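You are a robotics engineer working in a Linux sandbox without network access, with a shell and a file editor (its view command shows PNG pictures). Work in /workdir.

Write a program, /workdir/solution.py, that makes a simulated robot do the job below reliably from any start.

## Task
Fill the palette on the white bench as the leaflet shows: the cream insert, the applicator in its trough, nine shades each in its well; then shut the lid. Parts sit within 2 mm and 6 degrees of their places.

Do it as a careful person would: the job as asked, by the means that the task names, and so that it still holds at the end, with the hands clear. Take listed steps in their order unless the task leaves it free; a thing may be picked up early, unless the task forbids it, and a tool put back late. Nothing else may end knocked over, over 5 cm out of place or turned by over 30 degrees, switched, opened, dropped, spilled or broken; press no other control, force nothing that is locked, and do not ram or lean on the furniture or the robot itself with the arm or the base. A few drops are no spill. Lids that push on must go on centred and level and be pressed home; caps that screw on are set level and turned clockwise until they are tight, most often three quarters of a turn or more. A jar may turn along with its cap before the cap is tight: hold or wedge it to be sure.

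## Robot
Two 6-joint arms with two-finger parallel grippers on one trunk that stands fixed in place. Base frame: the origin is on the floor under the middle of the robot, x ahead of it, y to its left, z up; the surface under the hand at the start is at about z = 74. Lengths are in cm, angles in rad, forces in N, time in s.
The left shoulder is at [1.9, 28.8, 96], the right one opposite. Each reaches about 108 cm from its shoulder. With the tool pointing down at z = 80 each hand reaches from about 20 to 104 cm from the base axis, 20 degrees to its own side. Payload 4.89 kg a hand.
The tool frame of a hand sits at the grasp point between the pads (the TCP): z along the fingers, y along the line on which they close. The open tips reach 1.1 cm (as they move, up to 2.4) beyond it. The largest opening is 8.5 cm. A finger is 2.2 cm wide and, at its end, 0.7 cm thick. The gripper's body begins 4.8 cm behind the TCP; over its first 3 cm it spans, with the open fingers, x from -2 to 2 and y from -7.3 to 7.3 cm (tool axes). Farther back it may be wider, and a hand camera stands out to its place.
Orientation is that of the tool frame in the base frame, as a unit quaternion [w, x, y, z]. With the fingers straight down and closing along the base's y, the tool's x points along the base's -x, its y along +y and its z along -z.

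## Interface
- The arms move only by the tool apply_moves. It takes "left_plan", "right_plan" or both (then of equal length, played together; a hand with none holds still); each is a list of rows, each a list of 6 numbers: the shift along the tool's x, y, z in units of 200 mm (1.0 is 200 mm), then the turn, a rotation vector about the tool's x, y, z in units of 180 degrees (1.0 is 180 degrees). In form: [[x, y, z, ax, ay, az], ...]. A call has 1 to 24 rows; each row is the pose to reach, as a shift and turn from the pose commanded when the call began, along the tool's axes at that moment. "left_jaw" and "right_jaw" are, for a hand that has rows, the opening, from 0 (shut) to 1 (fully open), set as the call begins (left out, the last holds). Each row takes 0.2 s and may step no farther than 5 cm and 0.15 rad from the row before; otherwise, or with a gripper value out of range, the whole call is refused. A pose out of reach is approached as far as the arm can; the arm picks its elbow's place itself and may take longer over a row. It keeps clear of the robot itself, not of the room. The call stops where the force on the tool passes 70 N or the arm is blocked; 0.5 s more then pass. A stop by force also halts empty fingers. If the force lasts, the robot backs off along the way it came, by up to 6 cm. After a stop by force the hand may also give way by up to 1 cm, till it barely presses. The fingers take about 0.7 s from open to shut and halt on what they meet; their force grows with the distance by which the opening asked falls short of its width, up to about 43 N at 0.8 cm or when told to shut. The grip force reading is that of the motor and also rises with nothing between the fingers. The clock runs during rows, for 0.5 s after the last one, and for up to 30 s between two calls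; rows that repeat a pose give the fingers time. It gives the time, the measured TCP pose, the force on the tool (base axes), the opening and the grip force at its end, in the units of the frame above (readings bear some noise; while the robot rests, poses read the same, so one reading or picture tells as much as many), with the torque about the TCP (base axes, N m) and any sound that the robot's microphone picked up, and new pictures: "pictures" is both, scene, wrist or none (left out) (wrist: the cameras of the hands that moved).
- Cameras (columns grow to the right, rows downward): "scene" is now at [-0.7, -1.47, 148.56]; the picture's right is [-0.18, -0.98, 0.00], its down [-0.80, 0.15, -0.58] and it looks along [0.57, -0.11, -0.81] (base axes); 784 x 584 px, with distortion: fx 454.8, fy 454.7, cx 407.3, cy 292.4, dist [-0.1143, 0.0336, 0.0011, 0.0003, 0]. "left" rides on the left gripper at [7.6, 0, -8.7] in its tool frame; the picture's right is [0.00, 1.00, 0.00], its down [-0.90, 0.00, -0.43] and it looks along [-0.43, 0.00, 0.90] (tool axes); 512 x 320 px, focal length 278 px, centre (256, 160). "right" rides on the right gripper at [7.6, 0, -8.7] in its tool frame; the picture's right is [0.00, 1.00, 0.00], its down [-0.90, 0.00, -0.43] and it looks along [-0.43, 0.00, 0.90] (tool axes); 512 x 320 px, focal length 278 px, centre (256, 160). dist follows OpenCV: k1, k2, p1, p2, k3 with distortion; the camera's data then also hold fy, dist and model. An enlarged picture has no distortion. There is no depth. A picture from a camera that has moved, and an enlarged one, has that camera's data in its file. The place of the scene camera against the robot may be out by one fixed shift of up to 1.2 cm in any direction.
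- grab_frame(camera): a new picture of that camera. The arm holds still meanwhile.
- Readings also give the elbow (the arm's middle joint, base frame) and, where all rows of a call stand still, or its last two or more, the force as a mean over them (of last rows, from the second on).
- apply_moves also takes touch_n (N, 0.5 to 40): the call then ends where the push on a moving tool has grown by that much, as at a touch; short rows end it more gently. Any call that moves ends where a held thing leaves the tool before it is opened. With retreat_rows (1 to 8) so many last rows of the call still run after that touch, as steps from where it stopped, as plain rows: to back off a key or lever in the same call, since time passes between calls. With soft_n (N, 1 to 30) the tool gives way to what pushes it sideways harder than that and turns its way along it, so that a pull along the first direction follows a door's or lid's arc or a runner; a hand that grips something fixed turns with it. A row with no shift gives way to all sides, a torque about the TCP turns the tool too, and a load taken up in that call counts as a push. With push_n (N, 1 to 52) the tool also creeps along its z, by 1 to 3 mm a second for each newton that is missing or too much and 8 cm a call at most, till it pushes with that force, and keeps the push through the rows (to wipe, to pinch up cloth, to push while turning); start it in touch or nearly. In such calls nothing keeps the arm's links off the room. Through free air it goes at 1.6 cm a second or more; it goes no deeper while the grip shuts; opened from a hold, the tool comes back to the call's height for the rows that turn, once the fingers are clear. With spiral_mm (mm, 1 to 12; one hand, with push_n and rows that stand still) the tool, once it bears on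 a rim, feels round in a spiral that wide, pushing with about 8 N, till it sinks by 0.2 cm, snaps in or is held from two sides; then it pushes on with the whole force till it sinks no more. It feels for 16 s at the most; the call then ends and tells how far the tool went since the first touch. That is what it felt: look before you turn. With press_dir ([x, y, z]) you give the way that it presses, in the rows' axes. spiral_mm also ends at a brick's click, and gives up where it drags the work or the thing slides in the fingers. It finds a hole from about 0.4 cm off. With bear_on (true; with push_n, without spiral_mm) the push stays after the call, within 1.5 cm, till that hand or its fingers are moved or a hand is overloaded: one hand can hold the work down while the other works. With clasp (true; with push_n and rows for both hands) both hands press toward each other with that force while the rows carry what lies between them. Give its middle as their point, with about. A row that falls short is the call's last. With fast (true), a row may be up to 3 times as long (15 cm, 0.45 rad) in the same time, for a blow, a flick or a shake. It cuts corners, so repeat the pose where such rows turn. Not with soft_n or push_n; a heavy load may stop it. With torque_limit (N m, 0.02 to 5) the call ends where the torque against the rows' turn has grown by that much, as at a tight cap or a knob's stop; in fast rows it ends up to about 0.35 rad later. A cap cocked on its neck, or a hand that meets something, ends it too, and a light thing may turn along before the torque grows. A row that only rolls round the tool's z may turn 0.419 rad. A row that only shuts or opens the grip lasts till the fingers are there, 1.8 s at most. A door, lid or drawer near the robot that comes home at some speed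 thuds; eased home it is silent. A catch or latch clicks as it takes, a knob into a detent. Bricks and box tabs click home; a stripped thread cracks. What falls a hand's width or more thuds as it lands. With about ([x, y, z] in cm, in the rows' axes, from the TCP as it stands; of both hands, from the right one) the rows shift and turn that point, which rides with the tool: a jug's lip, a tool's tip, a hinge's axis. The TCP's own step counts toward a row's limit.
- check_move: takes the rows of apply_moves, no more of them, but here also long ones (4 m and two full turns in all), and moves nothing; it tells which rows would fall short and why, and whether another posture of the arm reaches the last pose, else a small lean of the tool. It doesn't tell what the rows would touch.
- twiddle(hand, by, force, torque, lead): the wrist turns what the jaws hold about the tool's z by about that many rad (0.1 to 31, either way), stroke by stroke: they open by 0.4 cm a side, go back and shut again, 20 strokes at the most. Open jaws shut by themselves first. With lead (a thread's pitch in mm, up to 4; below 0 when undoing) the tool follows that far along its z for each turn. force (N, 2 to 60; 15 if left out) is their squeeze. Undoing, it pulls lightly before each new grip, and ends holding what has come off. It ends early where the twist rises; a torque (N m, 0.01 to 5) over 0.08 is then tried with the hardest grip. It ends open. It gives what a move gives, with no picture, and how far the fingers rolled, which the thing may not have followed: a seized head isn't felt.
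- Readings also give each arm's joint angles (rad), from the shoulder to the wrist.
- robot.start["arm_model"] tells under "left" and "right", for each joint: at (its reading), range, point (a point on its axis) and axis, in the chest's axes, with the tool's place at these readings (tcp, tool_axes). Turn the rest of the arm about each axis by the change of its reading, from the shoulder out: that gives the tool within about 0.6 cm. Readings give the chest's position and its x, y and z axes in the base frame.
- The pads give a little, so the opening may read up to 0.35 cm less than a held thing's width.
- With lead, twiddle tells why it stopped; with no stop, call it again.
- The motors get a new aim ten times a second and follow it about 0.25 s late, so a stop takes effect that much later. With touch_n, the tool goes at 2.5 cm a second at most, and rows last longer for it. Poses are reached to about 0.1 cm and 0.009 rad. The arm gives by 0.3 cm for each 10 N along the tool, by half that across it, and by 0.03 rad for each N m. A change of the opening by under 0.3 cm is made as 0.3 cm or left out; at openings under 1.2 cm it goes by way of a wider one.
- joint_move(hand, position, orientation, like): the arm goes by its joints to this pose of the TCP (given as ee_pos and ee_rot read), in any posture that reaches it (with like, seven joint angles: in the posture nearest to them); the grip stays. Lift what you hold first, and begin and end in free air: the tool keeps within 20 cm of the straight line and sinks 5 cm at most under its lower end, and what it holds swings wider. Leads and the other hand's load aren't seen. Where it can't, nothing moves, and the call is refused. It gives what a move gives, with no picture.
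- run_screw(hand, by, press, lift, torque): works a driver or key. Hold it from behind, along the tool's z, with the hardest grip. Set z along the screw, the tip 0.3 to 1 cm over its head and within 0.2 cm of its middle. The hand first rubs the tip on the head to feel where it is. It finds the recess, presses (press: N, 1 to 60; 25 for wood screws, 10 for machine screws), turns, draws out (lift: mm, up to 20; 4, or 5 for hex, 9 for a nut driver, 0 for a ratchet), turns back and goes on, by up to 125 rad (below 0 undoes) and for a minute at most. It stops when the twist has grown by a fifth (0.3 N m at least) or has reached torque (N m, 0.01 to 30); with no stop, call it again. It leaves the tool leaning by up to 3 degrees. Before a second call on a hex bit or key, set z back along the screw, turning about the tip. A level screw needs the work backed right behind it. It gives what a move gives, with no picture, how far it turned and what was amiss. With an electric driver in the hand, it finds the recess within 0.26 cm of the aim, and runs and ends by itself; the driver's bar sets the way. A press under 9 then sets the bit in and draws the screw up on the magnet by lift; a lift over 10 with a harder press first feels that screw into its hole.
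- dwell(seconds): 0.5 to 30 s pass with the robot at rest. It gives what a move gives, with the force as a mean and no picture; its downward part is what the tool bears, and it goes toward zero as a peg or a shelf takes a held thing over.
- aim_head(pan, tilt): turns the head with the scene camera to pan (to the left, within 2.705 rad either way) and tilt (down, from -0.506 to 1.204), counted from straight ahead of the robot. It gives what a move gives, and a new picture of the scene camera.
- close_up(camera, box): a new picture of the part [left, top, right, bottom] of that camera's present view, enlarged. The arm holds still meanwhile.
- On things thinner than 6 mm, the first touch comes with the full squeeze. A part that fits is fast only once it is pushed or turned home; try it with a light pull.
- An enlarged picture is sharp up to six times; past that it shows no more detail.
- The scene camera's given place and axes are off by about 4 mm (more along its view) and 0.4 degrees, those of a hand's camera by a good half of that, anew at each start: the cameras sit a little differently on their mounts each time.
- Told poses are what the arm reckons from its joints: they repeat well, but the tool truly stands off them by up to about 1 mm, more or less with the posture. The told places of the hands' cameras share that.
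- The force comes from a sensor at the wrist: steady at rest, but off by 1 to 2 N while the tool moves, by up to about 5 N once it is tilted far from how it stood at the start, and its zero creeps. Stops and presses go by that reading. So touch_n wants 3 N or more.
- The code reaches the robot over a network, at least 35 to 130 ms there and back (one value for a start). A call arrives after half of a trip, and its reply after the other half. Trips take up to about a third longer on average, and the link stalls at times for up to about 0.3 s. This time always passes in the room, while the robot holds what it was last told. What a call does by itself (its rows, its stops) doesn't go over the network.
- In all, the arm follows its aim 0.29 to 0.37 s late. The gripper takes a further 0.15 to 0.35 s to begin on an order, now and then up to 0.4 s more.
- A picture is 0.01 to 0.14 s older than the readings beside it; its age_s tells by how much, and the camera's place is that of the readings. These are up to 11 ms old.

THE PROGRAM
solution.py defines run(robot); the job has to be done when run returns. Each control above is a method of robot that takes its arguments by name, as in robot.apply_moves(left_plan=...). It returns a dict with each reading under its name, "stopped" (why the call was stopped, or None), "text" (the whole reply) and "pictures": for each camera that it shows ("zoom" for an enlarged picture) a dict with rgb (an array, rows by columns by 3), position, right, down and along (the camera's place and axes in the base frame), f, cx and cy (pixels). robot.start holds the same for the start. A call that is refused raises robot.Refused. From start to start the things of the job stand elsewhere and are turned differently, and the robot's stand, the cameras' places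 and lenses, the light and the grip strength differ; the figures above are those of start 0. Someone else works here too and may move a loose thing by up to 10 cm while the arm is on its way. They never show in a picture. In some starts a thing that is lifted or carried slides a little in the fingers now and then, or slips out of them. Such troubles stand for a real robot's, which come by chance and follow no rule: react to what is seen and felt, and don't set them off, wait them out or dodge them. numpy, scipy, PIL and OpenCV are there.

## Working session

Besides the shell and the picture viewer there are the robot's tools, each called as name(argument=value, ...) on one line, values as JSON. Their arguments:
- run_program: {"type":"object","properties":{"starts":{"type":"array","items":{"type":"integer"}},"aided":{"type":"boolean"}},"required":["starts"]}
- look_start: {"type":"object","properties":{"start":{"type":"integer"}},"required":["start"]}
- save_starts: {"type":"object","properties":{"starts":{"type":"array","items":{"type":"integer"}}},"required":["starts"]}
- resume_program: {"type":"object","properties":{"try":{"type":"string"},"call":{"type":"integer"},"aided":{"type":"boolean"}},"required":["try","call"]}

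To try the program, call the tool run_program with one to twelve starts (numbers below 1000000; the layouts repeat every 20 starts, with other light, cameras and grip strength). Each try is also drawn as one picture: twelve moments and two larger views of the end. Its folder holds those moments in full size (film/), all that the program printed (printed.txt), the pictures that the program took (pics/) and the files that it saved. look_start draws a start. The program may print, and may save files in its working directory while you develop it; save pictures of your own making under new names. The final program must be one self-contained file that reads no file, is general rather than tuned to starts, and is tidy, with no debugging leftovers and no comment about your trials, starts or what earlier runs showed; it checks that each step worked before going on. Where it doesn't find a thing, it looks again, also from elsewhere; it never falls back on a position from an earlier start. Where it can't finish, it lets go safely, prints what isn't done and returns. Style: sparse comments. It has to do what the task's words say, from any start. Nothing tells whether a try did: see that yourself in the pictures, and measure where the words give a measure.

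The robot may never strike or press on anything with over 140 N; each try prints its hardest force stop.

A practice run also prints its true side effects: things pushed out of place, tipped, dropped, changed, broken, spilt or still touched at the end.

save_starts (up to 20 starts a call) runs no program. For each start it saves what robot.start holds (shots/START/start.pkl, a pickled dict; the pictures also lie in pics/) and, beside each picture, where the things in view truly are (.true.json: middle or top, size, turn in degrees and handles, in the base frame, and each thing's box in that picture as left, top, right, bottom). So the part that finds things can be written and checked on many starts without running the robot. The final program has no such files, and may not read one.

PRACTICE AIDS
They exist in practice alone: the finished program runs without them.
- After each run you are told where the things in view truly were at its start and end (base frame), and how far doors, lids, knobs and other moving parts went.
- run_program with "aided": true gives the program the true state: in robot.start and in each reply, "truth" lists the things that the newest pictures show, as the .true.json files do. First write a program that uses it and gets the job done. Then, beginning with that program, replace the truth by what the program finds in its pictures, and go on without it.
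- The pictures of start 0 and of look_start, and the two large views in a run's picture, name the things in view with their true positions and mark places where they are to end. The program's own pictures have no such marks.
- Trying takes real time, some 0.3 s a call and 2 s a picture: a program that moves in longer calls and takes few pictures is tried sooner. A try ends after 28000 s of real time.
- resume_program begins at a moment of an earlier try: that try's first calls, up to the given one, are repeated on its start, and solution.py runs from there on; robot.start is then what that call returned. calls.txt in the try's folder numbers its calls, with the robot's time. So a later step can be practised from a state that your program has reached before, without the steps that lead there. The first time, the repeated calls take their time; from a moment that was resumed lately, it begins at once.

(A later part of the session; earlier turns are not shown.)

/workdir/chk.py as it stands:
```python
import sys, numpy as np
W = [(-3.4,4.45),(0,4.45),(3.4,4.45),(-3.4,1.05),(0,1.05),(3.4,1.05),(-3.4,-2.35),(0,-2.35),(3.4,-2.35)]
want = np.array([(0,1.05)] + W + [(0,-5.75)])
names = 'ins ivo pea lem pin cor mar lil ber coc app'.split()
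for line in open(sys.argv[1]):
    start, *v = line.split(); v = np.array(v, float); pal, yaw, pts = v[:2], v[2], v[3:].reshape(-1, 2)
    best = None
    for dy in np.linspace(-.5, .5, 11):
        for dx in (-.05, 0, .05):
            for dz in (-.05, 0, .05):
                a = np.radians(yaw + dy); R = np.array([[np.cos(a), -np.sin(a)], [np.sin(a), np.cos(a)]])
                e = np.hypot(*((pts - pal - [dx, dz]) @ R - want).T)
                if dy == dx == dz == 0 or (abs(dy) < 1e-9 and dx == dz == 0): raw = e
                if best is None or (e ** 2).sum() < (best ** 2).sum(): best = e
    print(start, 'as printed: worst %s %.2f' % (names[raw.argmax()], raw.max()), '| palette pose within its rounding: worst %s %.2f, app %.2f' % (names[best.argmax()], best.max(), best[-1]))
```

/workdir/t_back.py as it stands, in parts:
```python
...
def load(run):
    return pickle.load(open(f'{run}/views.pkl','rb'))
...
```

View /workdir/runs/071_start305/film.png

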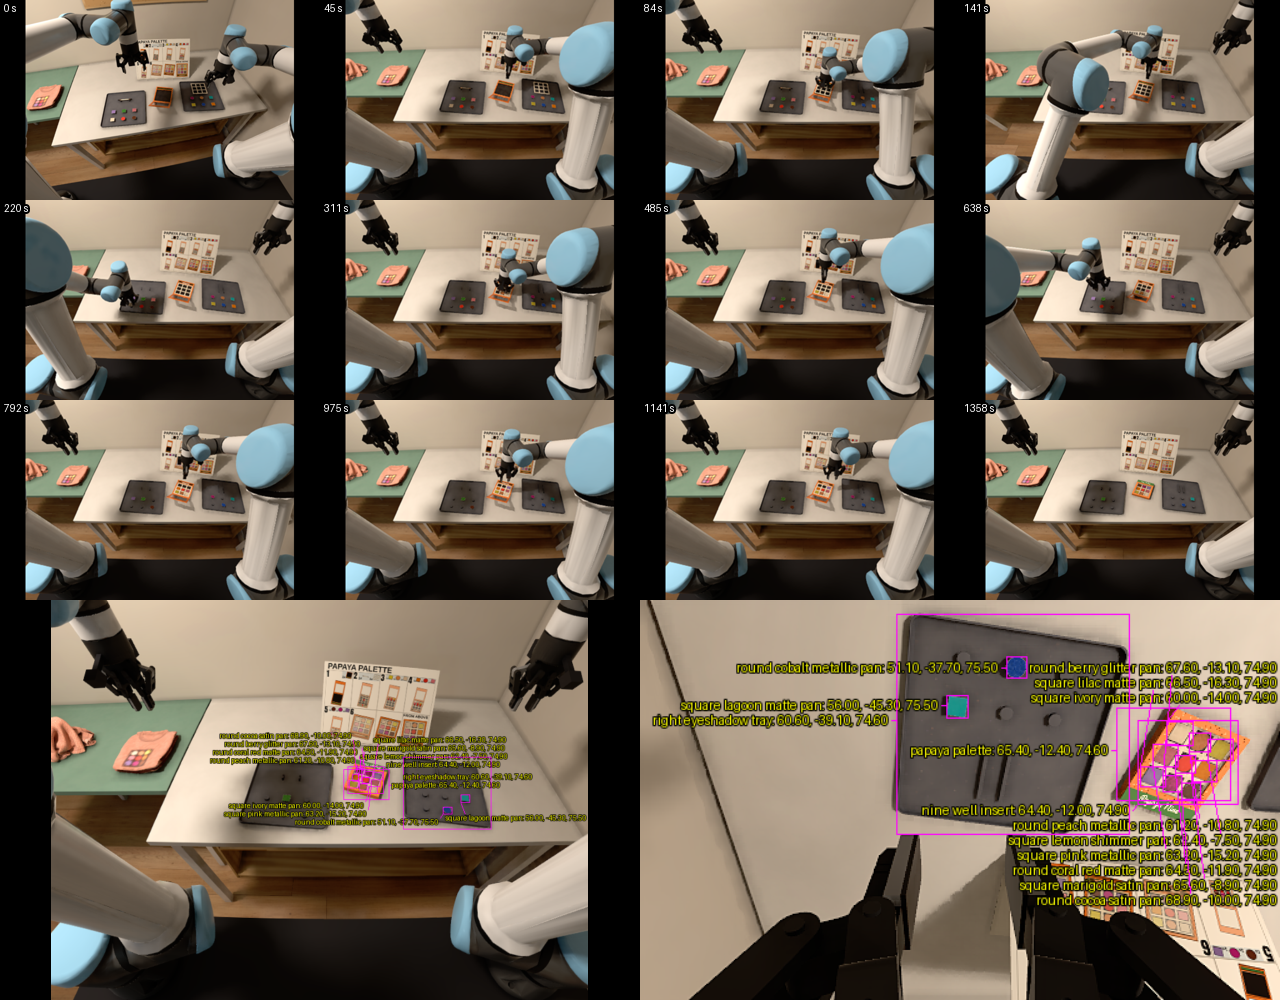

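run_program(starts=[310,311,312,313,314,315,316,317,318,319])

```text
start 310: the program ran to its end; ended at 841 s after 503 calls; force stops 0; side effects: none; picture: runs/072_start310/film.png
truly, at the start (base frame, cm): papaya palette middle [59.5, 4.8, 74.6], turned 111.0 degrees; nine well insert middle [62.9, -27.6, 75.4], turned -89.0 degrees; square ivory matte pan middle [46.6, 41.1, 75.5], turned -95.0 degrees; round peach metallic pan middle [53.5, -27.8, 75.5], turned -89.0 degrees; square lemon shimmer pan middle [47.4, -21.1, 75.5], turned -89.0 degrees; square pink metallic pan middle [51.3, 27.0, 75.5], turned -95.0 degrees; round coral red matte pan middle [46.0, 34.3, 75.5], turned -95.0 degrees; square marigold satin pan middle [47.6, -34.7, 75.5], turned -89.0 degrees; square lilac matte pan middle [52.6, 40.5, 75.5], turned -95.0 degrees; round berry glitter pan middle [53.4, -21.0, 75.5], turned -89.0 degrees; round cocoa satin pan middle [45.3, 27.5, 75.5], turned -95.0 degrees; sponge applicator middle [61.6, 32.8, 75.6], turned 175.0 degrees; right eyeshadow tray middle [57.1, -27.7, 74.6], turned -89.0 degrees; round cobalt metallic pan middle [47.5, -27.9, 75.5], turned -89.0 degrees; square lagoon matte pan middle [53.6, -34.6, 75.5], turned -89.0 degrees; papaya palette lid middle [47.4, 0.2, 79.7], turned to 140.0 degrees (shut 0.0, open 140.0)
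truly, at the end (base frame, cm): papaya palette middle [59.5, 4.8, 74.6], turned 111.0 degrees; nine well insert middle [58.6, 4.5, 74.9], turned 21.0 degrees; square ivory matte pan middle [56.6, 0.0, 74.9], turned -69.0 degrees; round peach metallic pan middle [55.3, 3.3, 74.9], turned -68.0 degrees; square lemon shimmer pan middle [54.2, 6.4, 74.9], turned -70.0 degrees; square pink metallic pan middle [59.7, 1.3, 74.9], turned -69.0 degrees; round coral red matte pan middle [58.5, 4.5, 74.9], turned -73.0 degrees; square marigold satin pan middle [57.4, 7.6, 74.9], turned -69.0 degrees; square lilac matte pan middle [63.0, 2.4, 74.9], turned -70.0 degrees; round berry glitter pan middle [61.8, 5.7, 74.9], turned -70.0 degrees; round cocoa satin pan middle [60.6, 8.9, 74.9], turned -72.0 degrees; sponge applicator middle [64.9, 6.8, 74.7], turned 21.0 degrees; square lagoon matte pan middle [53.6, -34.6, 75.5], turned -89.0 degrees; square fern shimmer pan middle [52.0, 33.7, 75.5], turned -96.0 degrees; left eyeshadow tray middle [55.6, 33.4, 74.8], turned -96.0 degrees; round cobalt metallic pan middle [47.5, -27.9, 75.5], turned -89.0 degrees
truly, parts that move: papaya palette lid turns from 0 (shut) to 140 (open) degrees: 140 at the start, -0 to 140 on the way, -0 at the end

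start 311: the program ran to its end; ended at 983 s after 555 calls; force stops 0; side effects: none; picture: runs/072_start311/film.png
truly, at the start (base frame, cm): papaya palette middle [67.8, -15.4, 74.6], turned 143.0 degrees; nine well insert middle [67.4, -42.2, 75.4], turned -91.0 degrees; square ivory matte pan middle [53.5, 26.1, 75.5], turned -98.0 degrees; round peach metallic pan middle [58.0, -42.0, 75.5], turned -91.0 degrees; square lemon shimmer pan middle [52.2, -35.0, 75.5], turned -91.0 degrees; square pink metallic pan middle [57.6, 11.8, 75.5], turned -98.0 degrees; round coral red matte pan middle [52.6, 19.3, 75.5], turned -98.0 degrees; square marigold satin pan middle [51.9, -48.6, 75.5], turned -91.0 degrees; square lilac matte pan middle [59.5, 25.3, 75.5], turned -98.0 degrees; round berry glitter pan middle [58.2, -35.2, 75.5], turned -91.0 degrees; round cocoa satin pan middle [51.7, 12.6, 75.5], turned -98.0 degrees; sponge applicator middle [68.1, 17.2, 75.6], turned 172.0 degrees; square lagoon matte pan middle [57.9, -48.8, 75.5], turned -91.0 degrees; right eyeshadow tray middle [61.6, -42.1, 74.6], turned -91.0 degrees; round cobalt metallic pan middle [52.0, -41.8, 75.5], turned -91.0 degrees; square fern shimmer pan middle [58.5, 18.5, 75.5], turned -98.0 degrees
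truly, at the end (base frame, cm): papaya palette middle [68.6, -14.4, 74.6], turned 143.0 degrees; nine well insert middle [68.0, -15.3, 74.9], turned 143.0 degrees; square ivory matte pan middle [68.6, -20.1, 74.9], turned -127.0 degrees; round peach metallic pan middle [66.0, -18.0, 74.9], turned -127.0 degrees; square lemon shimmer pan middle [63.2, -16.0, 74.9], turned -128.0 degrees; square pink metallic pan middle [70.6, -17.4, 74.9], turned -127.0 degrees; round coral red matte pan middle [67.9, -15.3, 74.9], turned -136.0 degrees; square marigold satin pan middle [65.2, -13.3, 74.9], turned -126.0 degrees; square lilac matte pan middle [72.7, -14.6, 74.9], turned -127.0 degrees; round berry glitter pan middle [70.1, -12.6, 74.9], turned -174.0 degrees; round cocoa satin pan middle [67.3, -10.5, 74.9], turned -134.0 degrees; sponge applicator middle [72.1, -9.8, 74.7], turned 53.0 degrees; round cobalt metallic pan middle [52.0, -41.8, 75.5], turned -91.0 degrees; square lagoon matte pan middle [57.9, -48.8, 75.5], turned -91.0 degrees; right eyeshadow tray middle [61.6, -42.1, 74.6], turned -91.0 degrees
truly, parts that move: papaya palette lid turns from 0 (shut) to 140 (open) degrees: 140 at the start, -0 to 140 on the way, -0 at the end

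start 312: the program ran to its end; ended at 822 s after 485 calls; force stops 0; side effects: none; picture: runs/072_start312/film.png
truly, at the start (base frame, cm): papaya palette middle [46.1, -6.2, 74.6], turned 85.0 degrees; nine well insert middle [51.8, -38.6, 75.4], turned -90.0 degrees; square ivory matte pan middle [33.8, 24.1, 75.5], turned -74.0 degrees; round peach metallic pan middle [42.4, -38.6, 75.5], turned -90.0 degrees; square lemon shimmer pan middle [36.5, -31.8, 75.5], turned -90.0 degrees; square pink metallic pan middle [43.3, 12.7, 75.5], turned -74.0 degrees; round coral red matte pan middle [35.7, 17.6, 75.5], turned -74.0 degrees; square marigold satin pan middle [36.4, -45.4, 75.5], turned -90.0 degrees; square lilac matte pan middle [39.5, 25.8, 75.5], turned -74.0 degrees; round berry glitter pan middle [42.5, -31.8, 75.5], turned -90.0 degrees; round cocoa satin pan middle [37.5, 11.0, 75.5], turned -74.0 degrees; sponge applicator middle [50.7, 21.9, 75.6], turned -164.0 degrees; leaflet middle [78.3, -1.7, 87.3], turned -87.0 degrees; square lagoon matte pan middle [42.4, -45.4, 75.5], turned -90.0 degrees; right eyeshadow tray middle [46.0, -38.6, 74.6], turned -90.0 degrees; papaya palette lid middle [33.2, -5.1, 79.7], turned to 140.0 degrees (shut 0.0, open 140.0)
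truly, at the end (base frame, cm): papaya palette middle [46.2, -6.2, 74.6], turned 85.0 degrees; nine well insert middle [45.2, -6.1, 74.9], turned 175.0 degrees; square ivory matte pan middle [41.4, -9.2, 74.9], turned -94.0 degrees; round peach metallic pan middle [41.8, -5.9, 74.9], turned -95.0 degrees; square lemon shimmer pan middle [42.2, -2.5, 74.9], turned -95.0 degrees; square pink metallic pan middle [44.8, -9.5, 74.9], turned -95.0 degrees; round coral red matte pan middle [45.1, -6.1, 74.9], turned -77.0 degrees; square marigold satin pan middle [45.5, -2.7, 74.9], turned -95.0 degrees; square lilac matte pan middle [48.2, -9.8, 74.9], turned -95.0 degrees; round berry glitter pan middle [48.6, -6.3, 74.9], turned -95.0 degrees; round cocoa satin pan middle [48.9, -3.1, 74.9], turned -78.0 degrees; sponge applicator middle [51.9, -6.7, 74.7], turned -5.0 degrees; square lagoon matte pan middle [42.4, -45.4, 75.5], turned -90.0 degrees; right eyeshadow tray middle [46.0, -38.6, 74.6], turned -90.0 degrees; round cobalt metallic pan middle [36.4, -38.6, 75.5], turned -90.0 degrees
truly, parts that move: papaya palette lid turns from 0 (shut) to 140 (open) degrees: 140 at the start, -0 to 140 on the way, -0 at the end

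start 313: the program ran to its end; ended at 951 s after 556 calls; force stops 0; side effects: none; picture: runs/072_start313/film.png
truly, at the start (base frame, cm): papaya palette middle [44.2, 3.3, 74.6], turned 17.0 degrees; nine well insert middle [56.4, -23.6, 75.4], turned -77.0 degrees; square ivory matte pan middle [39.4, 37.9, 75.5], turned -78.0 degrees; round peach metallic pan middle [47.3, -25.7, 75.5], turned -77.0 degrees; square lemon shimmer pan middle [39.9, -20.4, 75.5], turned -77.0 degrees; square pink metallic pan middle [48.1, 25.9, 75.5], turned -78.0 degrees; round coral red matte pan middle [40.8, 31.3, 75.5], turned -78.0 degrees; square marigold satin pan middle [42.9, -33.6, 75.5], turned -77.0 degrees; square lilac matte pan middle [45.3, 39.2, 75.5], turned -78.0 degrees; round berry glitter pan middle [45.8, -19.0, 75.5], turned -77.0 degrees; round cocoa satin pan middle [42.2, 24.6, 75.5], turned -78.0 degrees; sponge applicator middle [56.1, 34.6, 75.6], turned -168.0 degrees; leaflet middle [82.7, -7.8, 87.3], turned -79.0 degrees; papaya palette lid middle [40.5, 15.7, 79.7], turned to 140.0 degrees (shut 0.0, open 140.0); right eyeshadow tray middle [50.8, -24.9, 74.6], turned -77.0 degrees; square fern shimmer pan middle [46.7, 32.5, 75.5], turned -78.0 degrees
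truly, at the end (base frame, cm): papaya palette middle [44.3, 3.3, 74.6], turned 17.0 degrees; nine well insert middle [44.0, 4.3, 74.9], turned 18.0 degrees; square ivory matte pan middle [39.7, 6.5, 74.9], turned -74.0 degrees; round peach metallic pan middle [42.9, 7.6, 74.9], turned -56.0 degrees; square lemon shimmer pan middle [46.1, 8.6, 74.9], turned -73.0 degrees; square pink metallic pan middle [40.6, 3.3, 74.9], turned 18.0 degrees; round coral red matte pan middle [44.0, 4.2, 74.9], turned -56.0 degrees; square marigold satin pan middle [47.2, 5.4, 74.9], turned -72.0 degrees; square lilac matte pan middle [41.7, 0.1, 74.9], turned -72.0 degrees; round berry glitter pan middle [45.0, 1.0, 74.9], turned -55.0 degrees; round cocoa satin pan middle [48.2, 2.0, 74.9], turned 16.0 degrees; sponge applicator middle [45.8, -2.3, 74.7], turned -73.0 degrees; square lagoon matte pan middle [48.8, -32.3, 75.5], turned -77.0 degrees; square fern shimmer pan middle [46.7, 32.5, 75.5], turned -78.0 degrees; left eyeshadow tray middle [50.2, 33.3, 74.8], turned -78.0 degrees; round cobalt metallic pan middle [41.4, -27.0, 75.5], turned -77.0 degrees
truly, parts that move: papaya palette lid turns from 0 (shut) to 140 (open) degrees: 140 at the start, -0 to 140 on the way, -0 at the end

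start 314: the program ran to its end; ended at 1010 s after 599 calls; force stops 0; side effects: none; picture: runs/072_start314/film.png
truly, at the start (base frame, cm): papaya palette middle [38.5, -11.6, 74.6], turned -160.0 degrees; nine well insert middle [51.6, -39.6, 75.4], turned -93.0 degrees; square ivory matte pan middle [39.0, 24.7, 75.5], turned -91.0 degrees; round peach metallic pan middle [42.2, -39.2, 75.5], turned -93.0 degrees; square lemon shimmer pan middle [36.5, -32.1, 75.5], turned -93.0 degrees; square pink metallic pan middle [44.8, 11.0, 75.5], turned -91.0 degrees; round coral red matte pan middle [38.9, 17.9, 75.5], turned -91.0 degrees; square marigold satin pan middle [35.9, -45.7, 75.5], turned -93.0 degrees; square lilac matte pan middle [45.0, 24.6, 75.5], turned -91.0 degrees; round berry glitter pan middle [42.5, -32.4, 75.5], turned -93.0 degrees; round cocoa satin pan middle [38.8, 11.1, 75.5], turned -91.0 degrees; sponge applicator middle [54.6, 17.6, 75.6], turned 179.0 degrees; square lagoon matte pan middle [41.9, -46.0, 75.5], turned -93.0 degrees; right eyeshadow tray middle [45.8, -39.4, 74.6], turned -93.0 degrees; square fern shimmer pan middle [44.9, 17.8, 75.5], turned -91.0 degrees; round cobalt metallic pan middle [36.2, -38.9, 75.5], turned -93.0 degrees
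truly, at the end (base frame, cm): papaya palette middle [38.2, -10.4, 74.6], turned -160.0 degrees; nine well insert middle [38.5, -11.4, 74.9], turned -160.0 degrees; square ivory matte pan middle [42.8, -13.6, 74.9], turned -70.0 degrees; round peach metallic pan middle [39.6, -14.6, 74.9], turned -72.0 degrees; square lemon shimmer pan middle [36.5, -15.8, 74.9], turned -160.0 degrees; square pink metallic pan middle [41.7, -10.3, 74.9], turned -70.0 degrees; round coral red matte pan middle [38.5, -11.3, 74.9], turned -70.0 degrees; square marigold satin pan middle [35.4, -12.5, 74.9], turned -70.0 degrees; square lilac matte pan middle [40.5, -7.1, 74.9], turned -70.0 degrees; round berry glitter pan middle [37.3, -8.2, 74.9], turned -161.0 degrees; round cocoa satin pan middle [34.1, -9.4, 74.9], turned -71.0 degrees; sponge applicator middle [36.1, -5.1, 74.7], turned 110.0 degrees; square lagoon matte pan middle [41.9, -46.0, 75.5], turned -93.0 degrees; right eyeshadow tray middle [45.8, -39.3, 74.6], turned -93.0 degrees; round cobalt metallic pan middle [36.2, -38.9, 75.5], turned -93.0 degrees
truly, parts that move: papaya palette lid turns from 0 (shut) to 140 (open) degrees: 140 at the start, -0 to 140 on the way, -0 at the end

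start 315: the program ran to its end; ended at 848 s after 488 calls; force stops 0; side effects: none; picture: runs/072_start315/film.png
truly, at the start (base frame, cm): papaya palette middle [56.7, -2.4, 74.6], turned -62.0 degrees; nine well insert middle [68.0, -32.5, 75.4], turned -92.0 degrees; square ivory matte pan middle [52.7, 35.0, 75.5], turned -91.0 degrees; round peach metallic pan middle [58.7, -32.2, 75.5], turned -92.0 degrees; square lemon shimmer pan middle [52.8, -25.3, 75.5], turned -92.0 degrees; square pink metallic pan middle [58.3, 21.3, 75.5], turned -91.0 degrees; round coral red matte pan middle [52.5, 28.3, 75.5], turned -91.0 degrees; square marigold satin pan middle [52.5, -38.9, 75.5], turned -92.0 degrees; square lilac matte pan middle [58.7, 34.9, 75.5], turned -91.0 degrees; round berry glitter pan middle [58.8, -25.4, 75.5], turned -92.0 degrees; round cocoa satin pan middle [52.3, 21.5, 75.5], turned -91.0 degrees; sponge applicator middle [68.2, 27.9, 75.6], turned 179.0 degrees; square lagoon matte pan middle [58.5, -39.0, 75.5], turned -92.0 degrees; papaya palette lid middle [68.1, 3.5, 79.7], turned to 140.0 degrees (shut 0.0, open 140.0); square fern shimmer pan middle [58.5, 28.1, 75.5], turned -91.0 degrees; left eyeshadow tray middle [62.1, 28.0, 74.8], turned -91.0 degrees
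truly, at the end (base frame, cm): papaya palette middle [56.6, -2.5, 74.6], turned -62.0 degrees; nine well insert middle [57.5, -2.0, 74.9], turned -152.0 degrees; square ivory matte pan middle [59.0, 2.6, 74.9], turned -63.0 degrees; round peach metallic pan middle [60.4, -0.4, 74.9], turned -61.0 degrees; square lemon shimmer pan middle [62.2, -3.5, 74.9], turned -62.0 degrees; square pink metallic pan middle [55.9, 1.0, 74.9], turned -63.0 degrees; round coral red matte pan middle [57.6, -2.1, 74.9], turned -63.0 degrees; square marigold satin pan middle [59.1, -5.0, 74.9], turned -62.0 degrees; square lilac matte pan middle [52.9, -0.6, 74.9], turned -62.0 degrees; round berry glitter pan middle [54.6, -3.6, 74.9], turned -62.0 degrees; round cocoa satin pan middle [56.1, -6.6, 74.9], turned -63.0 degrees; sponge applicator middle [51.5, -5.1, 74.7], turned 28.0 degrees; square lagoon matte pan middle [58.5, -39.0, 75.5], turned -92.0 degrees; round cobalt metallic pan middle [52.7, -32.1, 75.5], turned -92.0 degrees; right eyeshadow tray middle [62.3, -32.3, 74.6], turned -92.0 degrees; square fern shimmer pan middle [58.5, 28.1, 75.5], turned -91.0 degrees
truly, parts that move: papaya palette lid turns from 0 (shut) to 140 (open) degrees: 140 at the start, -0 to 140 on the way, -0 at the end

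start 316: the program ran to its end; ended at 860 s after 494 calls; force stops 0; side effects: none; picture: runs/072_start316/film.png
truly, at the start (base frame, cm): papaya palette middle [52.6, 2.5, 74.6], turned -166.0 degrees; nine well insert middle [60.0, -27.8, 75.4], turned -83.0 degrees; square ivory matte pan middle [48.9, 41.0, 75.5], turned -100.0 degrees; round peach metallic pan middle [50.7, -28.9, 75.5], turned -83.0 degrees; square lemon shimmer pan middle [43.9, -22.8, 75.5], turned -83.0 degrees; square pink metallic pan middle [52.6, 26.5, 75.5], turned -100.0 degrees; round coral red matte pan middle [47.8, 34.2, 75.5], turned -100.0 degrees; square marigold satin pan middle [45.5, -36.3, 75.5], turned -83.0 degrees; square lilac matte pan middle [54.8, 40.0, 75.5], turned -100.0 degrees; round berry glitter pan middle [49.9, -22.1, 75.5], turned -83.0 degrees; round cocoa satin pan middle [46.7, 27.5, 75.5], turned -100.0 degrees; sponge applicator middle [63.3, 31.6, 75.6], turned 170.0 degrees; square fern shimmer pan middle [53.7, 33.3, 75.5], turned -100.0 degrees; square lagoon matte pan middle [51.5, -35.6, 75.5], turned -83.0 degrees; left eyeshadow tray middle [57.3, 32.7, 74.8], turned -100.0 degrees; right eyeshadow tray middle [54.3, -28.5, 74.6], turned -83.0 degrees
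truly, at the end (base frame, cm): papaya palette middle [52.6, 2.6, 74.6], turned -165.0 degrees; nine well insert middle [52.9, 1.7, 74.9], turned 15.0 degrees; square ivory matte pan middle [57.1, -0.7, 74.9], turned -165.0 degrees; round peach metallic pan middle [53.8, -1.7, 74.9], turned -73.0 degrees; square lemon shimmer pan middle [50.4, -2.5, 74.9], turned -76.0 degrees; square pink metallic pan middle [56.1, 2.5, 74.9], turned -75.0 degrees; round coral red matte pan middle [52.8, 1.7, 74.9], turned -85.0 degrees; square marigold satin pan middle [49.6, 0.9, 74.9], turned -76.0 degrees; square lilac matte pan middle [55.3, 5.8, 74.9], turned -75.0 degrees; round berry glitter pan middle [51.9, 5.0, 74.9], turned -130.0 degrees; round cocoa satin pan middle [48.6, 4.2, 74.9], turned -85.0 degrees; sponge applicator middle [51.0, 8.1, 74.7], turned 105.0 degrees; square lagoon matte pan middle [51.5, -35.6, 75.5], turned -83.0 degrees; square fern shimmer pan middle [53.8, 33.2, 75.5], turned -100.0 degrees; left eyeshadow tray middle [57.4, 32.6, 74.8], turned -100.0 degrees; round cobalt metallic pan middle [44.7, -29.6, 75.5], turned -83.0 degrees
truly, parts that move: papaya palette lid turns from 0 (shut) to 140 (open) degrees: 140 at the start, -0 to 140 on the way, -0 at the end

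start 317: the program ran to its end; ended at 997 s after 558 calls; force stops 0; side effects: none; picture: runs/072_start317/film.png
truly, at the start (base frame, cm): papaya palette middle [63.6, 1.0, 74.6], turned -173.0 degrees; nine well insert middle [73.3, -28.7, 75.4], turned -88.0 degrees; square ivory matte pan middle [56.4, 36.7, 75.5], turned -102.0 degrees; round peach metallic pan middle [63.9, -29.0, 75.5], turned -88.0 degrees; square lemon shimmer pan middle [57.7, -22.4, 75.5], turned -88.0 degrees; square pink metallic pan middle [59.5, 22.1, 75.5], turned -102.0 degrees; round coral red matte pan middle [55.0, 30.0, 75.5], turned -102.0 degrees; square marigold satin pan middle [58.1, -35.9, 75.5], turned -88.0 degrees; square lilac matte pan middle [62.2, 35.5, 75.5], turned -102.0 degrees; round berry glitter pan middle [63.7, -22.2, 75.5], turned -88.0 degrees; round cocoa satin pan middle [53.6, 23.3, 75.5], turned -102.0 degrees; sponge applicator middle [70.4, 26.9, 75.6], turned 168.0 degrees; papaya palette lid middle [65.1, -11.9, 79.7], turned to 140.0 degrees (shut 0.0, open 140.0); round cobalt metallic pan middle [57.9, -29.2, 75.5], turned -88.0 degrees; square fern shimmer pan middle [60.9, 28.8, 75.5], turned -102.0 degrees; right eyeshadow tray middle [67.5, -28.9, 74.6], turned -88.0 degrees
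truly, at the end (base frame, cm): papaya palette middle [63.7, 1.1, 74.6], turned -174.0 degrees; nine well insert middle [63.8, 0.1, 74.9], turned 6.0 degrees; square ivory matte pan middle [67.4, -2.9, 74.9], turned -174.0 degrees; round peach metallic pan middle [64.1, -3.3, 74.9], turned -84.0 degrees; square lemon shimmer pan middle [60.7, -3.6, 74.9], turned -174.0 degrees; square pink metallic pan middle [67.1, 0.4, 74.9], turned -84.0 degrees; round coral red matte pan middle [63.7, 0.0, 74.9], turned -98.0 degrees; square marigold satin pan middle [60.3, -0.2, 74.9], turned -84.0 degrees; square lilac matte pan middle [66.8, 3.8, 74.9], turned -84.0 degrees; round berry glitter pan middle [63.5, 3.4, 74.9], turned -156.0 degrees; round cocoa satin pan middle [60.0, 3.1, 74.9], turned -100.0 degrees; sponge applicator middle [62.9, 6.8, 74.7], turned 96.0 degrees; square lagoon matte pan middle [64.1, -35.8, 75.5], turned -88.0 degrees; round cobalt metallic pan middle [57.9, -29.2, 75.5], turned -88.0 degrees; square fern shimmer pan middle [61.1, 28.6, 75.5], turned -102.0 degrees; left eyeshadow tray middle [64.6, 27.8, 74.8], turned -102.0 degrees
truly, parts that move: papaya palette lid turns from 0 (shut) to 140 (open) degrees: 140 at the start, -0 to 140 on the way, -0 at the end

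start 318: the program ran to its end; ended at 1316 s after 746 calls; force stops 0; side effects: none; picture: runs/072_start318/film.png
truly, at the start (base frame, cm): papaya palette middle [63.8, -13.1, 74.6], turned -46.0 degrees; nine well insert middle [65.7, -42.2, 75.4], turned -83.0 degrees; square ivory matte pan middle [50.3, 20.6, 75.5], turned -77.0 degrees; round peach metallic pan middle [56.4, -43.3, 75.5], turned -83.0 degrees; square lemon shimmer pan middle [49.6, -37.2, 75.5], turned -83.0 degrees; square pink metallic pan middle [59.1, 8.7, 75.5], turned -77.0 degrees; round coral red matte pan middle [51.8, 14.0, 75.5], turned -77.0 degrees; square marigold satin pan middle [51.2, -50.7, 75.5], turned -83.0 degrees; square lilac matte pan middle [56.1, 22.0, 75.5], turned -77.0 degrees; round berry glitter pan middle [55.6, -36.5, 75.5], turned -83.0 degrees; round cocoa satin pan middle [53.3, 7.4, 75.5], turned -77.0 degrees; sponge applicator middle [67.1, 17.5, 75.6], turned -167.0 degrees; round cobalt metallic pan middle [50.4, -44.0, 75.5], turned -83.0 degrees; square lagoon matte pan middle [57.1, -50.1, 75.5], turned -83.0 degrees; papaya palette lid middle [73.2, -4.2, 79.7], turned to 140.0 degrees (shut 0.0, open 140.0); right eyeshadow tray middle [59.9, -42.9, 74.6], turned -83.0 degrees
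truly, at the end (base frame, cm): papaya palette middle [64.6, -13.2, 74.6], turned -49.0 degrees; nine well insert middle [65.5, -12.5, 74.9], turned 41.0 degrees; square ivory matte pan middle [65.8, -7.7, 74.9], turned -49.0 degrees; round peach metallic pan middle [68.1, -10.3, 74.9], turned -49.0 degrees; square lemon shimmer pan middle [70.2, -12.9, 74.9], turned -50.0 degrees; square pink metallic pan middle [63.3, -9.9, 74.9], turned -49.0 degrees; round coral red matte pan middle [65.4, -12.6, 74.9], turned -30.0 degrees; square marigold satin pan middle [67.7, -15.0, 74.9], turned -139.0 degrees; square lilac matte pan middle [60.7, -12.3, 74.9], turned -49.0 degrees; round berry glitter pan middle [63.0, -14.7, 74.9], turned -44.0 degrees; round cocoa satin pan middle [65.1, -17.4, 74.9], turned -33.0 degrees; sponge applicator middle [60.2, -17.0, 74.7], turned -139.0 degrees; round cobalt metallic pan middle [50.4, -44.0, 75.5], turned -83.0 degrees; square lagoon matte pan middle [57.1, -50.1, 75.5], turned -83.0 degrees; right eyeshadow tray middle [59.9, -42.9, 74.6], turned -83.0 degrees
truly, parts that move: papaya palette lid turns from 0 (shut) to 140 (open) degrees: 140 at the start, -0 to 140 on the way, -0 at the end

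start 319: the program ran to its end; ended at 859 s after 503 calls; force stops 0; side effects: none; picture: runs/072_start319/film.png
truly, at the start (base frame, cm): papaya palette middle [48.6, -9.8, 74.6], turned 8.0 degrees; nine well insert middle [55.0, -36.6, 75.4], turned -88.0 degrees; square ivory matte pan middle [39.0, 30.3, 75.5], turned -81.0 degrees; round peach metallic pan middle [45.6, -36.9, 75.5], turned -88.0 degrees; square lemon shimmer pan middle [39.4, -30.3, 75.5], turned -88.0 degrees; square pink metallic pan middle [47.1, 17.8, 75.5], turned -81.0 degrees; round coral red matte pan middle [40.0, 23.6, 75.5], turned -81.0 degrees; square marigold satin pan middle [39.8, -43.9, 75.5], turned -88.0 degrees; square lilac matte pan middle [44.9, 31.2, 75.5], turned -81.0 degrees; round berry glitter pan middle [45.4, -30.1, 75.5], turned -88.0 degrees; round cocoa satin pan middle [41.1, 16.9, 75.5], turned -81.0 degrees; sponge applicator middle [55.5, 26.1, 75.6], turned -171.0 degrees; papaya palette lid middle [46.7, 3.0, 79.7], turned to 140.0 degrees (shut 0.0, open 140.0); right eyeshadow tray middle [49.2, -36.8, 74.6], turned -88.0 degrees; square lagoon matte pan middle [45.8, -43.7, 75.5], turned -88.0 degrees; round cobalt metallic pan middle [39.6, -37.1, 75.5], turned -88.0 degrees
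truly, at the end (base frame, cm): papaya palette middle [48.5, -9.8, 74.6], turned 8.0 degrees; nine well insert middle [48.4, -8.7, 74.9], turned 8.0 degrees; square ivory matte pan middle [44.6, -5.8, 74.9], turned -81.0 degrees; round peach metallic pan middle [47.9, -5.3, 74.9], turned -82.0 degrees; square lemon shimmer pan middle [51.3, -4.9, 74.9], turned -82.0 degrees; square pink metallic pan middle [45.0, -9.2, 74.9], turned -83.0 degrees; round coral red matte pan middle [48.4, -8.8, 74.9], turned -73.0 degrees; square marigold satin pan middle [51.9, -8.3, 74.9], turned -81.0 degrees; square lilac matte pan middle [45.5, -12.5, 74.9], turned -81.0 degrees; round berry glitter pan middle [48.9, -12.1, 74.9], turned -82.0 degrees; round cocoa satin pan middle [52.2, -11.6, 74.9], turned -72.0 degrees; sponge applicator middle [49.3, -15.4, 74.7], turned -82.0 degrees; square lagoon matte pan middle [45.8, -43.7, 75.5], turned -88.0 degrees; right eyeshadow tray middle [49.2, -36.8, 74.6], turned -88.0 degrees; round cobalt metallic pan middle [39.6, -37.1, 75.5], turned -88.0 degrees; square fern shimmer pan middle [46.0, 24.5, 75.5], turned -81.0 degrees
truly, parts that move: papaya palette lid turns from 0 (shut) to 140 (open) degrees: 140 at the start, -0 to 140 on the way, -0 at the end
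```

```bash
cd /workdir && cat > r072.txt <<'EOF'
310 59.5 4.8 111 58.6 4.5 56.6 0.0 55.3 3.3 54.2 6.4 59.7 1.3 58.5 4.5 57.4 7.6 63.0 2.4 61.8 5.7 60.6 8.9 64.9 6.8
311 68.6 -14.4 143 68.0 -15.3 68.6 -20.1 66.0 -18.0 63.2 -16.0 70.6 -17.4 67.9 -15.3 65.2 -13.3 72.7 -14.6 70.1 -12.6 67.3 -10.5 72.1 -9.8
312 46.2 -6.2 85 45.2 -6.1 41.4 -9.2 41.8 -5.9 42.2 -2.5 44.8 -9.5 45.1 -6.1 45.5 -2.7 48.2 -9.8 48.6 -6.3 48.9 -3.1 51.9 -6.7
313 44.3 3.3 17 44.0 4.3 39.7 6.5 42.9 7.6 46.1 8.6 40.6 3.3 44.0 4.2 47.2 5.4 41.7 0.1 45.0 1.0 48.2 2.0 45.8 -2.3
314 38.2 -10.4 -160 38.5 -11.4 42.8 -13.6 39.6 -14.6 36.5 -15.8 41.7 -10.3 38.5 -11.3 35.4 -12.5 40.5 -7.1 37.3 -8.2 34.1 -9.4 36.1 -5.1
315 56.6 -2.5 -62 57.5 -2.0 59.0 2.6 60.4 -0.4 62.2 -3.5 55.9 1.0 57.6 -2.1 59.1 -5.0 52.9 -0.6 54.6 -3.6 56.1 -6.6 51.5 -5.1
316 52.6 2.6 -165 52.9 1.7 57.1 -0.7 53.8 -1.7 50.4 -2.5 56.1 2.5 52.8 1.7 49.6 0.9 55.3 5.8 51.9 5.0 48.6 4.2 51.0 8.1
317 63.7 1.1 -174 63.8 0.1 67.4 -2.9 64.1 -3.3 60.7 -3.6 67.1 0.4 63.7 0.0 60.3 -0.2 66.8 3.8 63.5 3.4 60.0 3.1 62.9 6.8
318 64.6 -13.2 -49 65.5 -12.5 65.8 -7.7 68.1 -10.3 70.2 -12.9 63.3 -9.9 65.4 -12.6 67.7 -15.0 60.7 -12.3 63.0 -14.7 65.1 -17.4 60.2 -17.0
319 48.5 -9.8 8 48.4 -8.7 44.6 -5.8 47.9 -5.3 51.3 -4.9 45.0 -9.2 48.4 -8.8 51.9 -8.3 45.5 -12.5 48.9 -12.1 52.2 -11.6 49.3 -15.4
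EOF
python3 chk.py r072.txt; cat runs/072_*/printed.txt | wc -c; cmp solution.py runs/072_start319/solution.py && cmp solution.py final_v9.py && echo same; ls runs/072_start318/pics | wc -l; ls runs/072_start318/pics | head -8; ls runs/071_start305/pics | wc -l
```

```text
310 as printed: worst coc 0.15 | palette pose within its rounding: worst pea 0.10, app 0.04
311 as printed: worst pin 0.14 | palette pose within its rounding: worst pin 0.11, app 0.07
312 as printed: worst lem 0.16 | palette pose within its rounding: worst lem 0.15, app 0.03
313 as printed: worst app 0.21 | palette pose within its rounding: worst app 0.18, app 0.18
314 as printed: worst ivo 0.22 | palette pose within its rounding: worst ivo 0.14, app 0.11
315 as printed: worst pea 0.13 | palette pose within its rounding: worst pea 0.14, app 0.07
316 as printed: worst coc 0.24 | palette pose within its rounding: worst coc 0.18, app 0.11
317 as printed: worst app 0.20 | palette pose within its rounding: worst app 0.17, app 0.17
318 as printed: worst ber 0.18 | palette pose within its rounding: worst lil 0.15, app 0.11
319 as printed: worst mar 0.18 | palette pose within its rounding: worst mar 0.13, app 0.05
0
same
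424
000_left.json
000_left.png
000_right.json
000_right.png
000_scene.json
000_scene.png
001_left.json
001_left.png
398
```

View /workdir/runs/072_start318/film.png

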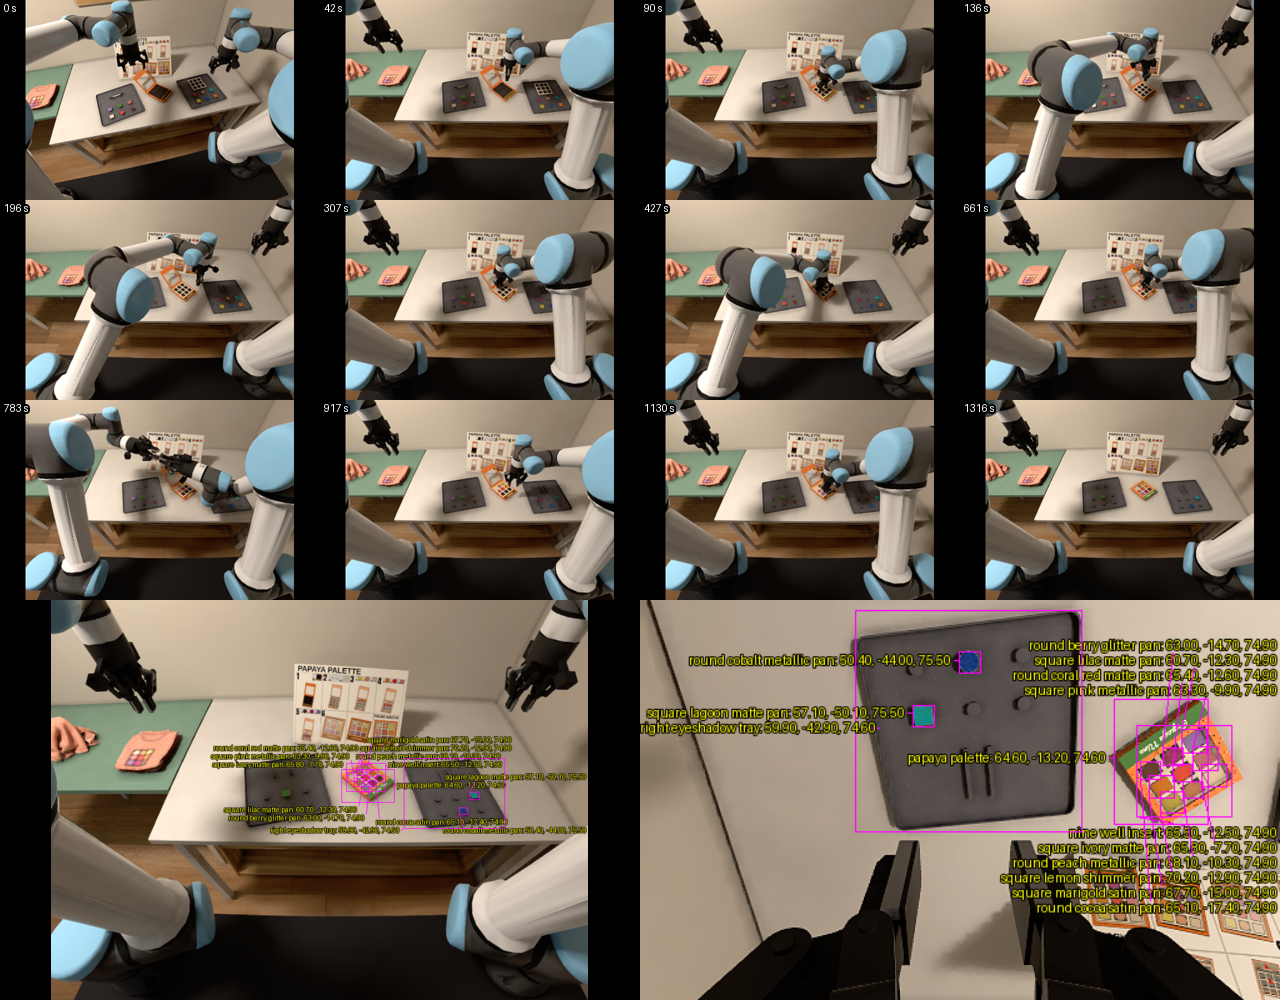

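```bash
cd /workdir && ls runs/072_start318/pics | sed -n 20,26p; cat runs/072_start318/pics/$(ls runs/072_start318/pics | grep zoom.json | sed -n 20p) | tr -d ' \n' | cut -c1-600
```

```text
011_zoom.png
013_zoom.json
013_zoom.png
017_right.json
017_right.png
025_right.json
025_right.png
{"position":[65.32,24.79,88.73],"right":[0.9758,0.2185,0.0004],"down":[0.1971,-0.8813,0.4296],"along":[0.0942,-0.4191,-0.903],"f":399.1,"cx":255.3,"cy":129.2,"age_s":0.122}
```

```bash
cd /workdir && cat > t_events.py <<'EOF'
import json,glob,sys,numpy as np,itertools
from PIL import Image
for run in sorted(sum([glob.glob(f'runs/{r}_*') for r in sys.argv[1:]],[])):
    seq=[]
    for f in sorted(glob.glob(run+'/pics/*_zoom.json'),key=lambda f:int(f.split('/')[-1].split('_')[0])):
        j=json.load(open(f)); n=int(f.split('/')[-1].split('_')[0]); z=j['position'][2]
        h=Image.open(f[:-5]+'.png').size[1]
        half=(z-75.1)/max(0.05,-j['along'][2])*h/2/j['f']
        seq.append((n,z,half,j['along'][2]))
    ev=[]
    for k in range(len(seq)-2):
        t=seq[k:k+3]
        if all(96<s[1]<99 for s in t) and all(5.0<s[2]<7.0 for s in t) and not (ev and ev[-1][0]=='relocate' and t[0][0]-ev[-1][1]<12): ev.append(('relocate',t[0][0]))
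    for k,s in enumerate(seq):
        if 105<s[1]<107.5 and s[3]<-0.5: ev.append(('around',s[0]))
        if s[3]>-0.5: ev.append(('handover',s[0]))
    print(run[5:],len(seq),' '.join('%s@%d'%e for e in sorted(ev,key=lambda e:e[1])))
EOF
python3 t_events.py 071 072; echo; python3 t_events.py 068 | cut -c1-150; python3 sm.py 068 | grep -v END | grep -o "^068_start[0-9]*\|LOST\|[a-z]*:[^ ]*g[^ ]*g[^ ]*" | tr '\n' ' '
```

```text
071_start300 146 relocate@183 relocate@563 relocate@585 relocate@601
071_start301 145 relocate@162
071_start302 117 relocate@133 relocate@156
071_start303 148 relocate@140
071_start304 115 relocate@142
071_start305 174 relocate@136 relocate@328 relocate@346 relocate@616 relocate@638 relocate@659
071_start306 121 relocate@133
071_start307 119 relocate@150
071_start308 108 relocate@134
071_start309 117 relocate@133
072_start310 117 relocate@512
072_start311 127 relocate@165
072_start312 109 relocate@155
072_start313 120 relocate@167 relocate@583
072_start314 132 relocate@151
072_start315 113 relocate@137
072_start316 112 relocate@130
072_start317 121 relocate@157
072_start318 185 relocate@140 relocate@460 around@466 around@468 around@472 around@474 relocate@476 handover@502 handover@514 relocate@557 relocate@578 relocate@593
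072_start319 115 relocate@144

068_start172 148 relocate@140 relocate@470 relocate@493 relocate@515
068_start173 138 relocate@142 relocate@165 relocate@387 around@394 relocate@401
068_start174 129 relocate@264
068_start175 111 relocate@135
068_start177 117 relocate@171
068_start178 204 relocate@201 relocate@485 relocate@500 relocate@521 relocate@537 relocate@550
068_start179 126 relocate@140
068_start181 177 relocate@478
068_start182 120 relocate@136
068_start183 155 relocate@203
068_start189 119 relocate@154 relocate@309 around@315 relocate@329
068_start229 117 relocate@137
068_start172 068_start173 LOST 068_start174 LOST 068_start175 068_start177 068_start178 inse:g-g+ LOST 068_start179 068_start181 inse:g[LOST@47]g+ lila:g[LOST@424]g+ 068_start182 068_start183 inse:g-g+ 068_start189 068_start229 
```

```bash
cd /workdir && sed -i 's/all(5.0<s\[2\]<7.0 for s in t)/all(5.3<s[2]<6.3 for s in t)/' t_events.py && python3 t_events.py 071 072 068 | awk 'NF>2'; python3 - <<'EOF'
import glob,cv2,numpy as np
def sheet(run,lo,hi,cols=6):
    fs=[f for f in sorted(glob.glob(f'/workdir/runs/{run}/pics/*.png'),key=lambda f:int(f.split('/')[-1].split('_')[0])) if lo<=int(f.split('/')[-1].split('_')[0])<=hi]
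    ims=[]
    for f in fs:
        im=cv2.resize(cv2.imread(f),(256,160)); cv2.putText(im,run[-3:]+':'+f.split('/')[-1][:3],(3,14),0,0.5,(0,255,255),1); ims.append(im)
    return ims
ims=sheet('072_start318',425,515)
ims+=[np.zeros_like(ims[0])]*(-len(ims)%6)
cv2.imwrite('/tmp/v.png',np.vstack([np.hstack(ims[k:k+6]) for k in range(0,len(ims),6)]))
EOF
```

```text
068_start173 138 relocate@387 around@394 relocate@401
068_start174 129 relocate@264
068_start181 177 relocate@478
068_start189 119 relocate@309 around@315 relocate@329
072_start318 185 relocate@460 around@466 around@468 around@472 around@474 relocate@476 handover@502 handover@514
```

View /tmp/v.png

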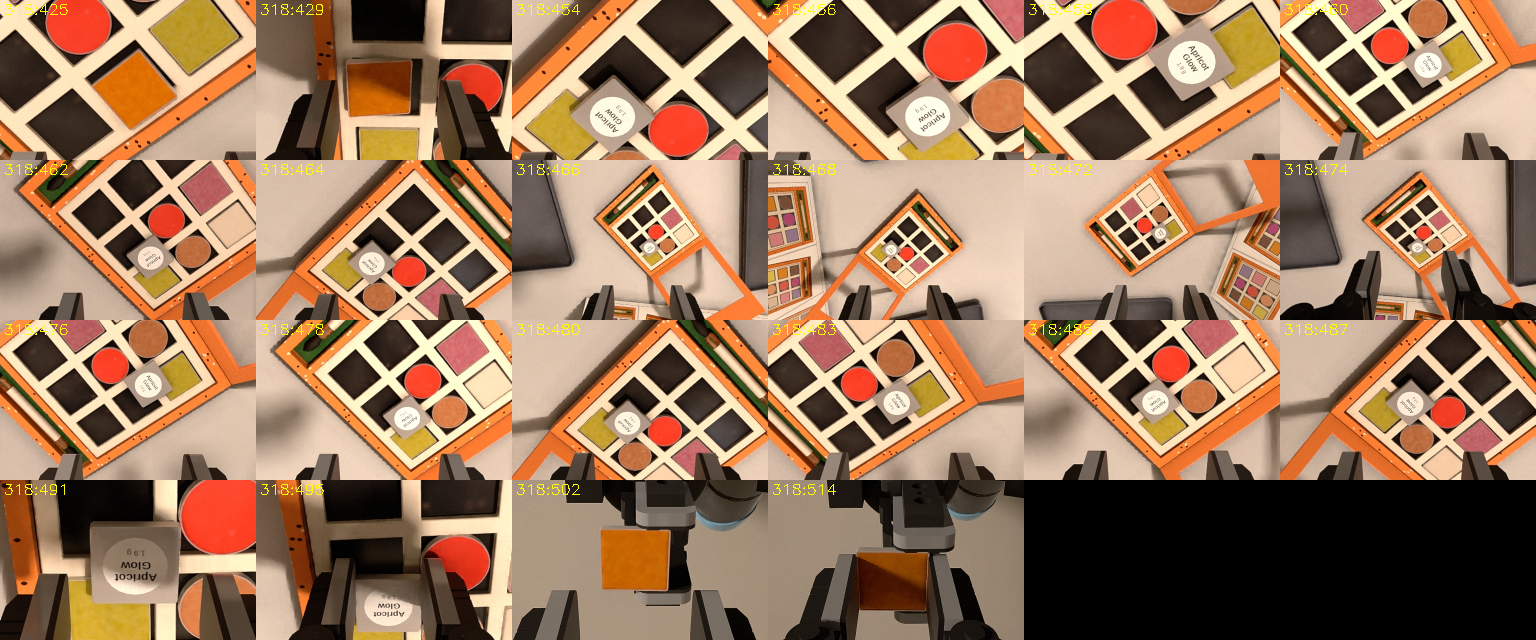

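```bash
cd /workdir && python3 - <<'EOF'
import glob,cv2,numpy as np,json
num=lambda f:int(f.split('/')[-1].split('_')[0])
fs=[f for f in sorted(glob.glob('/workdir/runs/071_start305/pics/*_zoom.png'),key=num) if num(f)>120]
fs=[f for f in fs if json.load(open(f[:-4]+'.json'))['position'][2]<92]
ims=[]
for f in fs:
    im=cv2.resize(cv2.imread(f),(192,120)); cv2.putText(im,str(num(f)),(3,14),0,0.5,(0,255,255),2); ims.append(im)
print(len(ims))
ims+=[np.zeros_like(ims[0])]*(-len(ims)%8)
cv2.imwrite('/tmp/v.png',np.vstack([np.hstack(ims[k:k+8]) for k in range(0,len(ims),8)]))
EOF
```

```text
47
```

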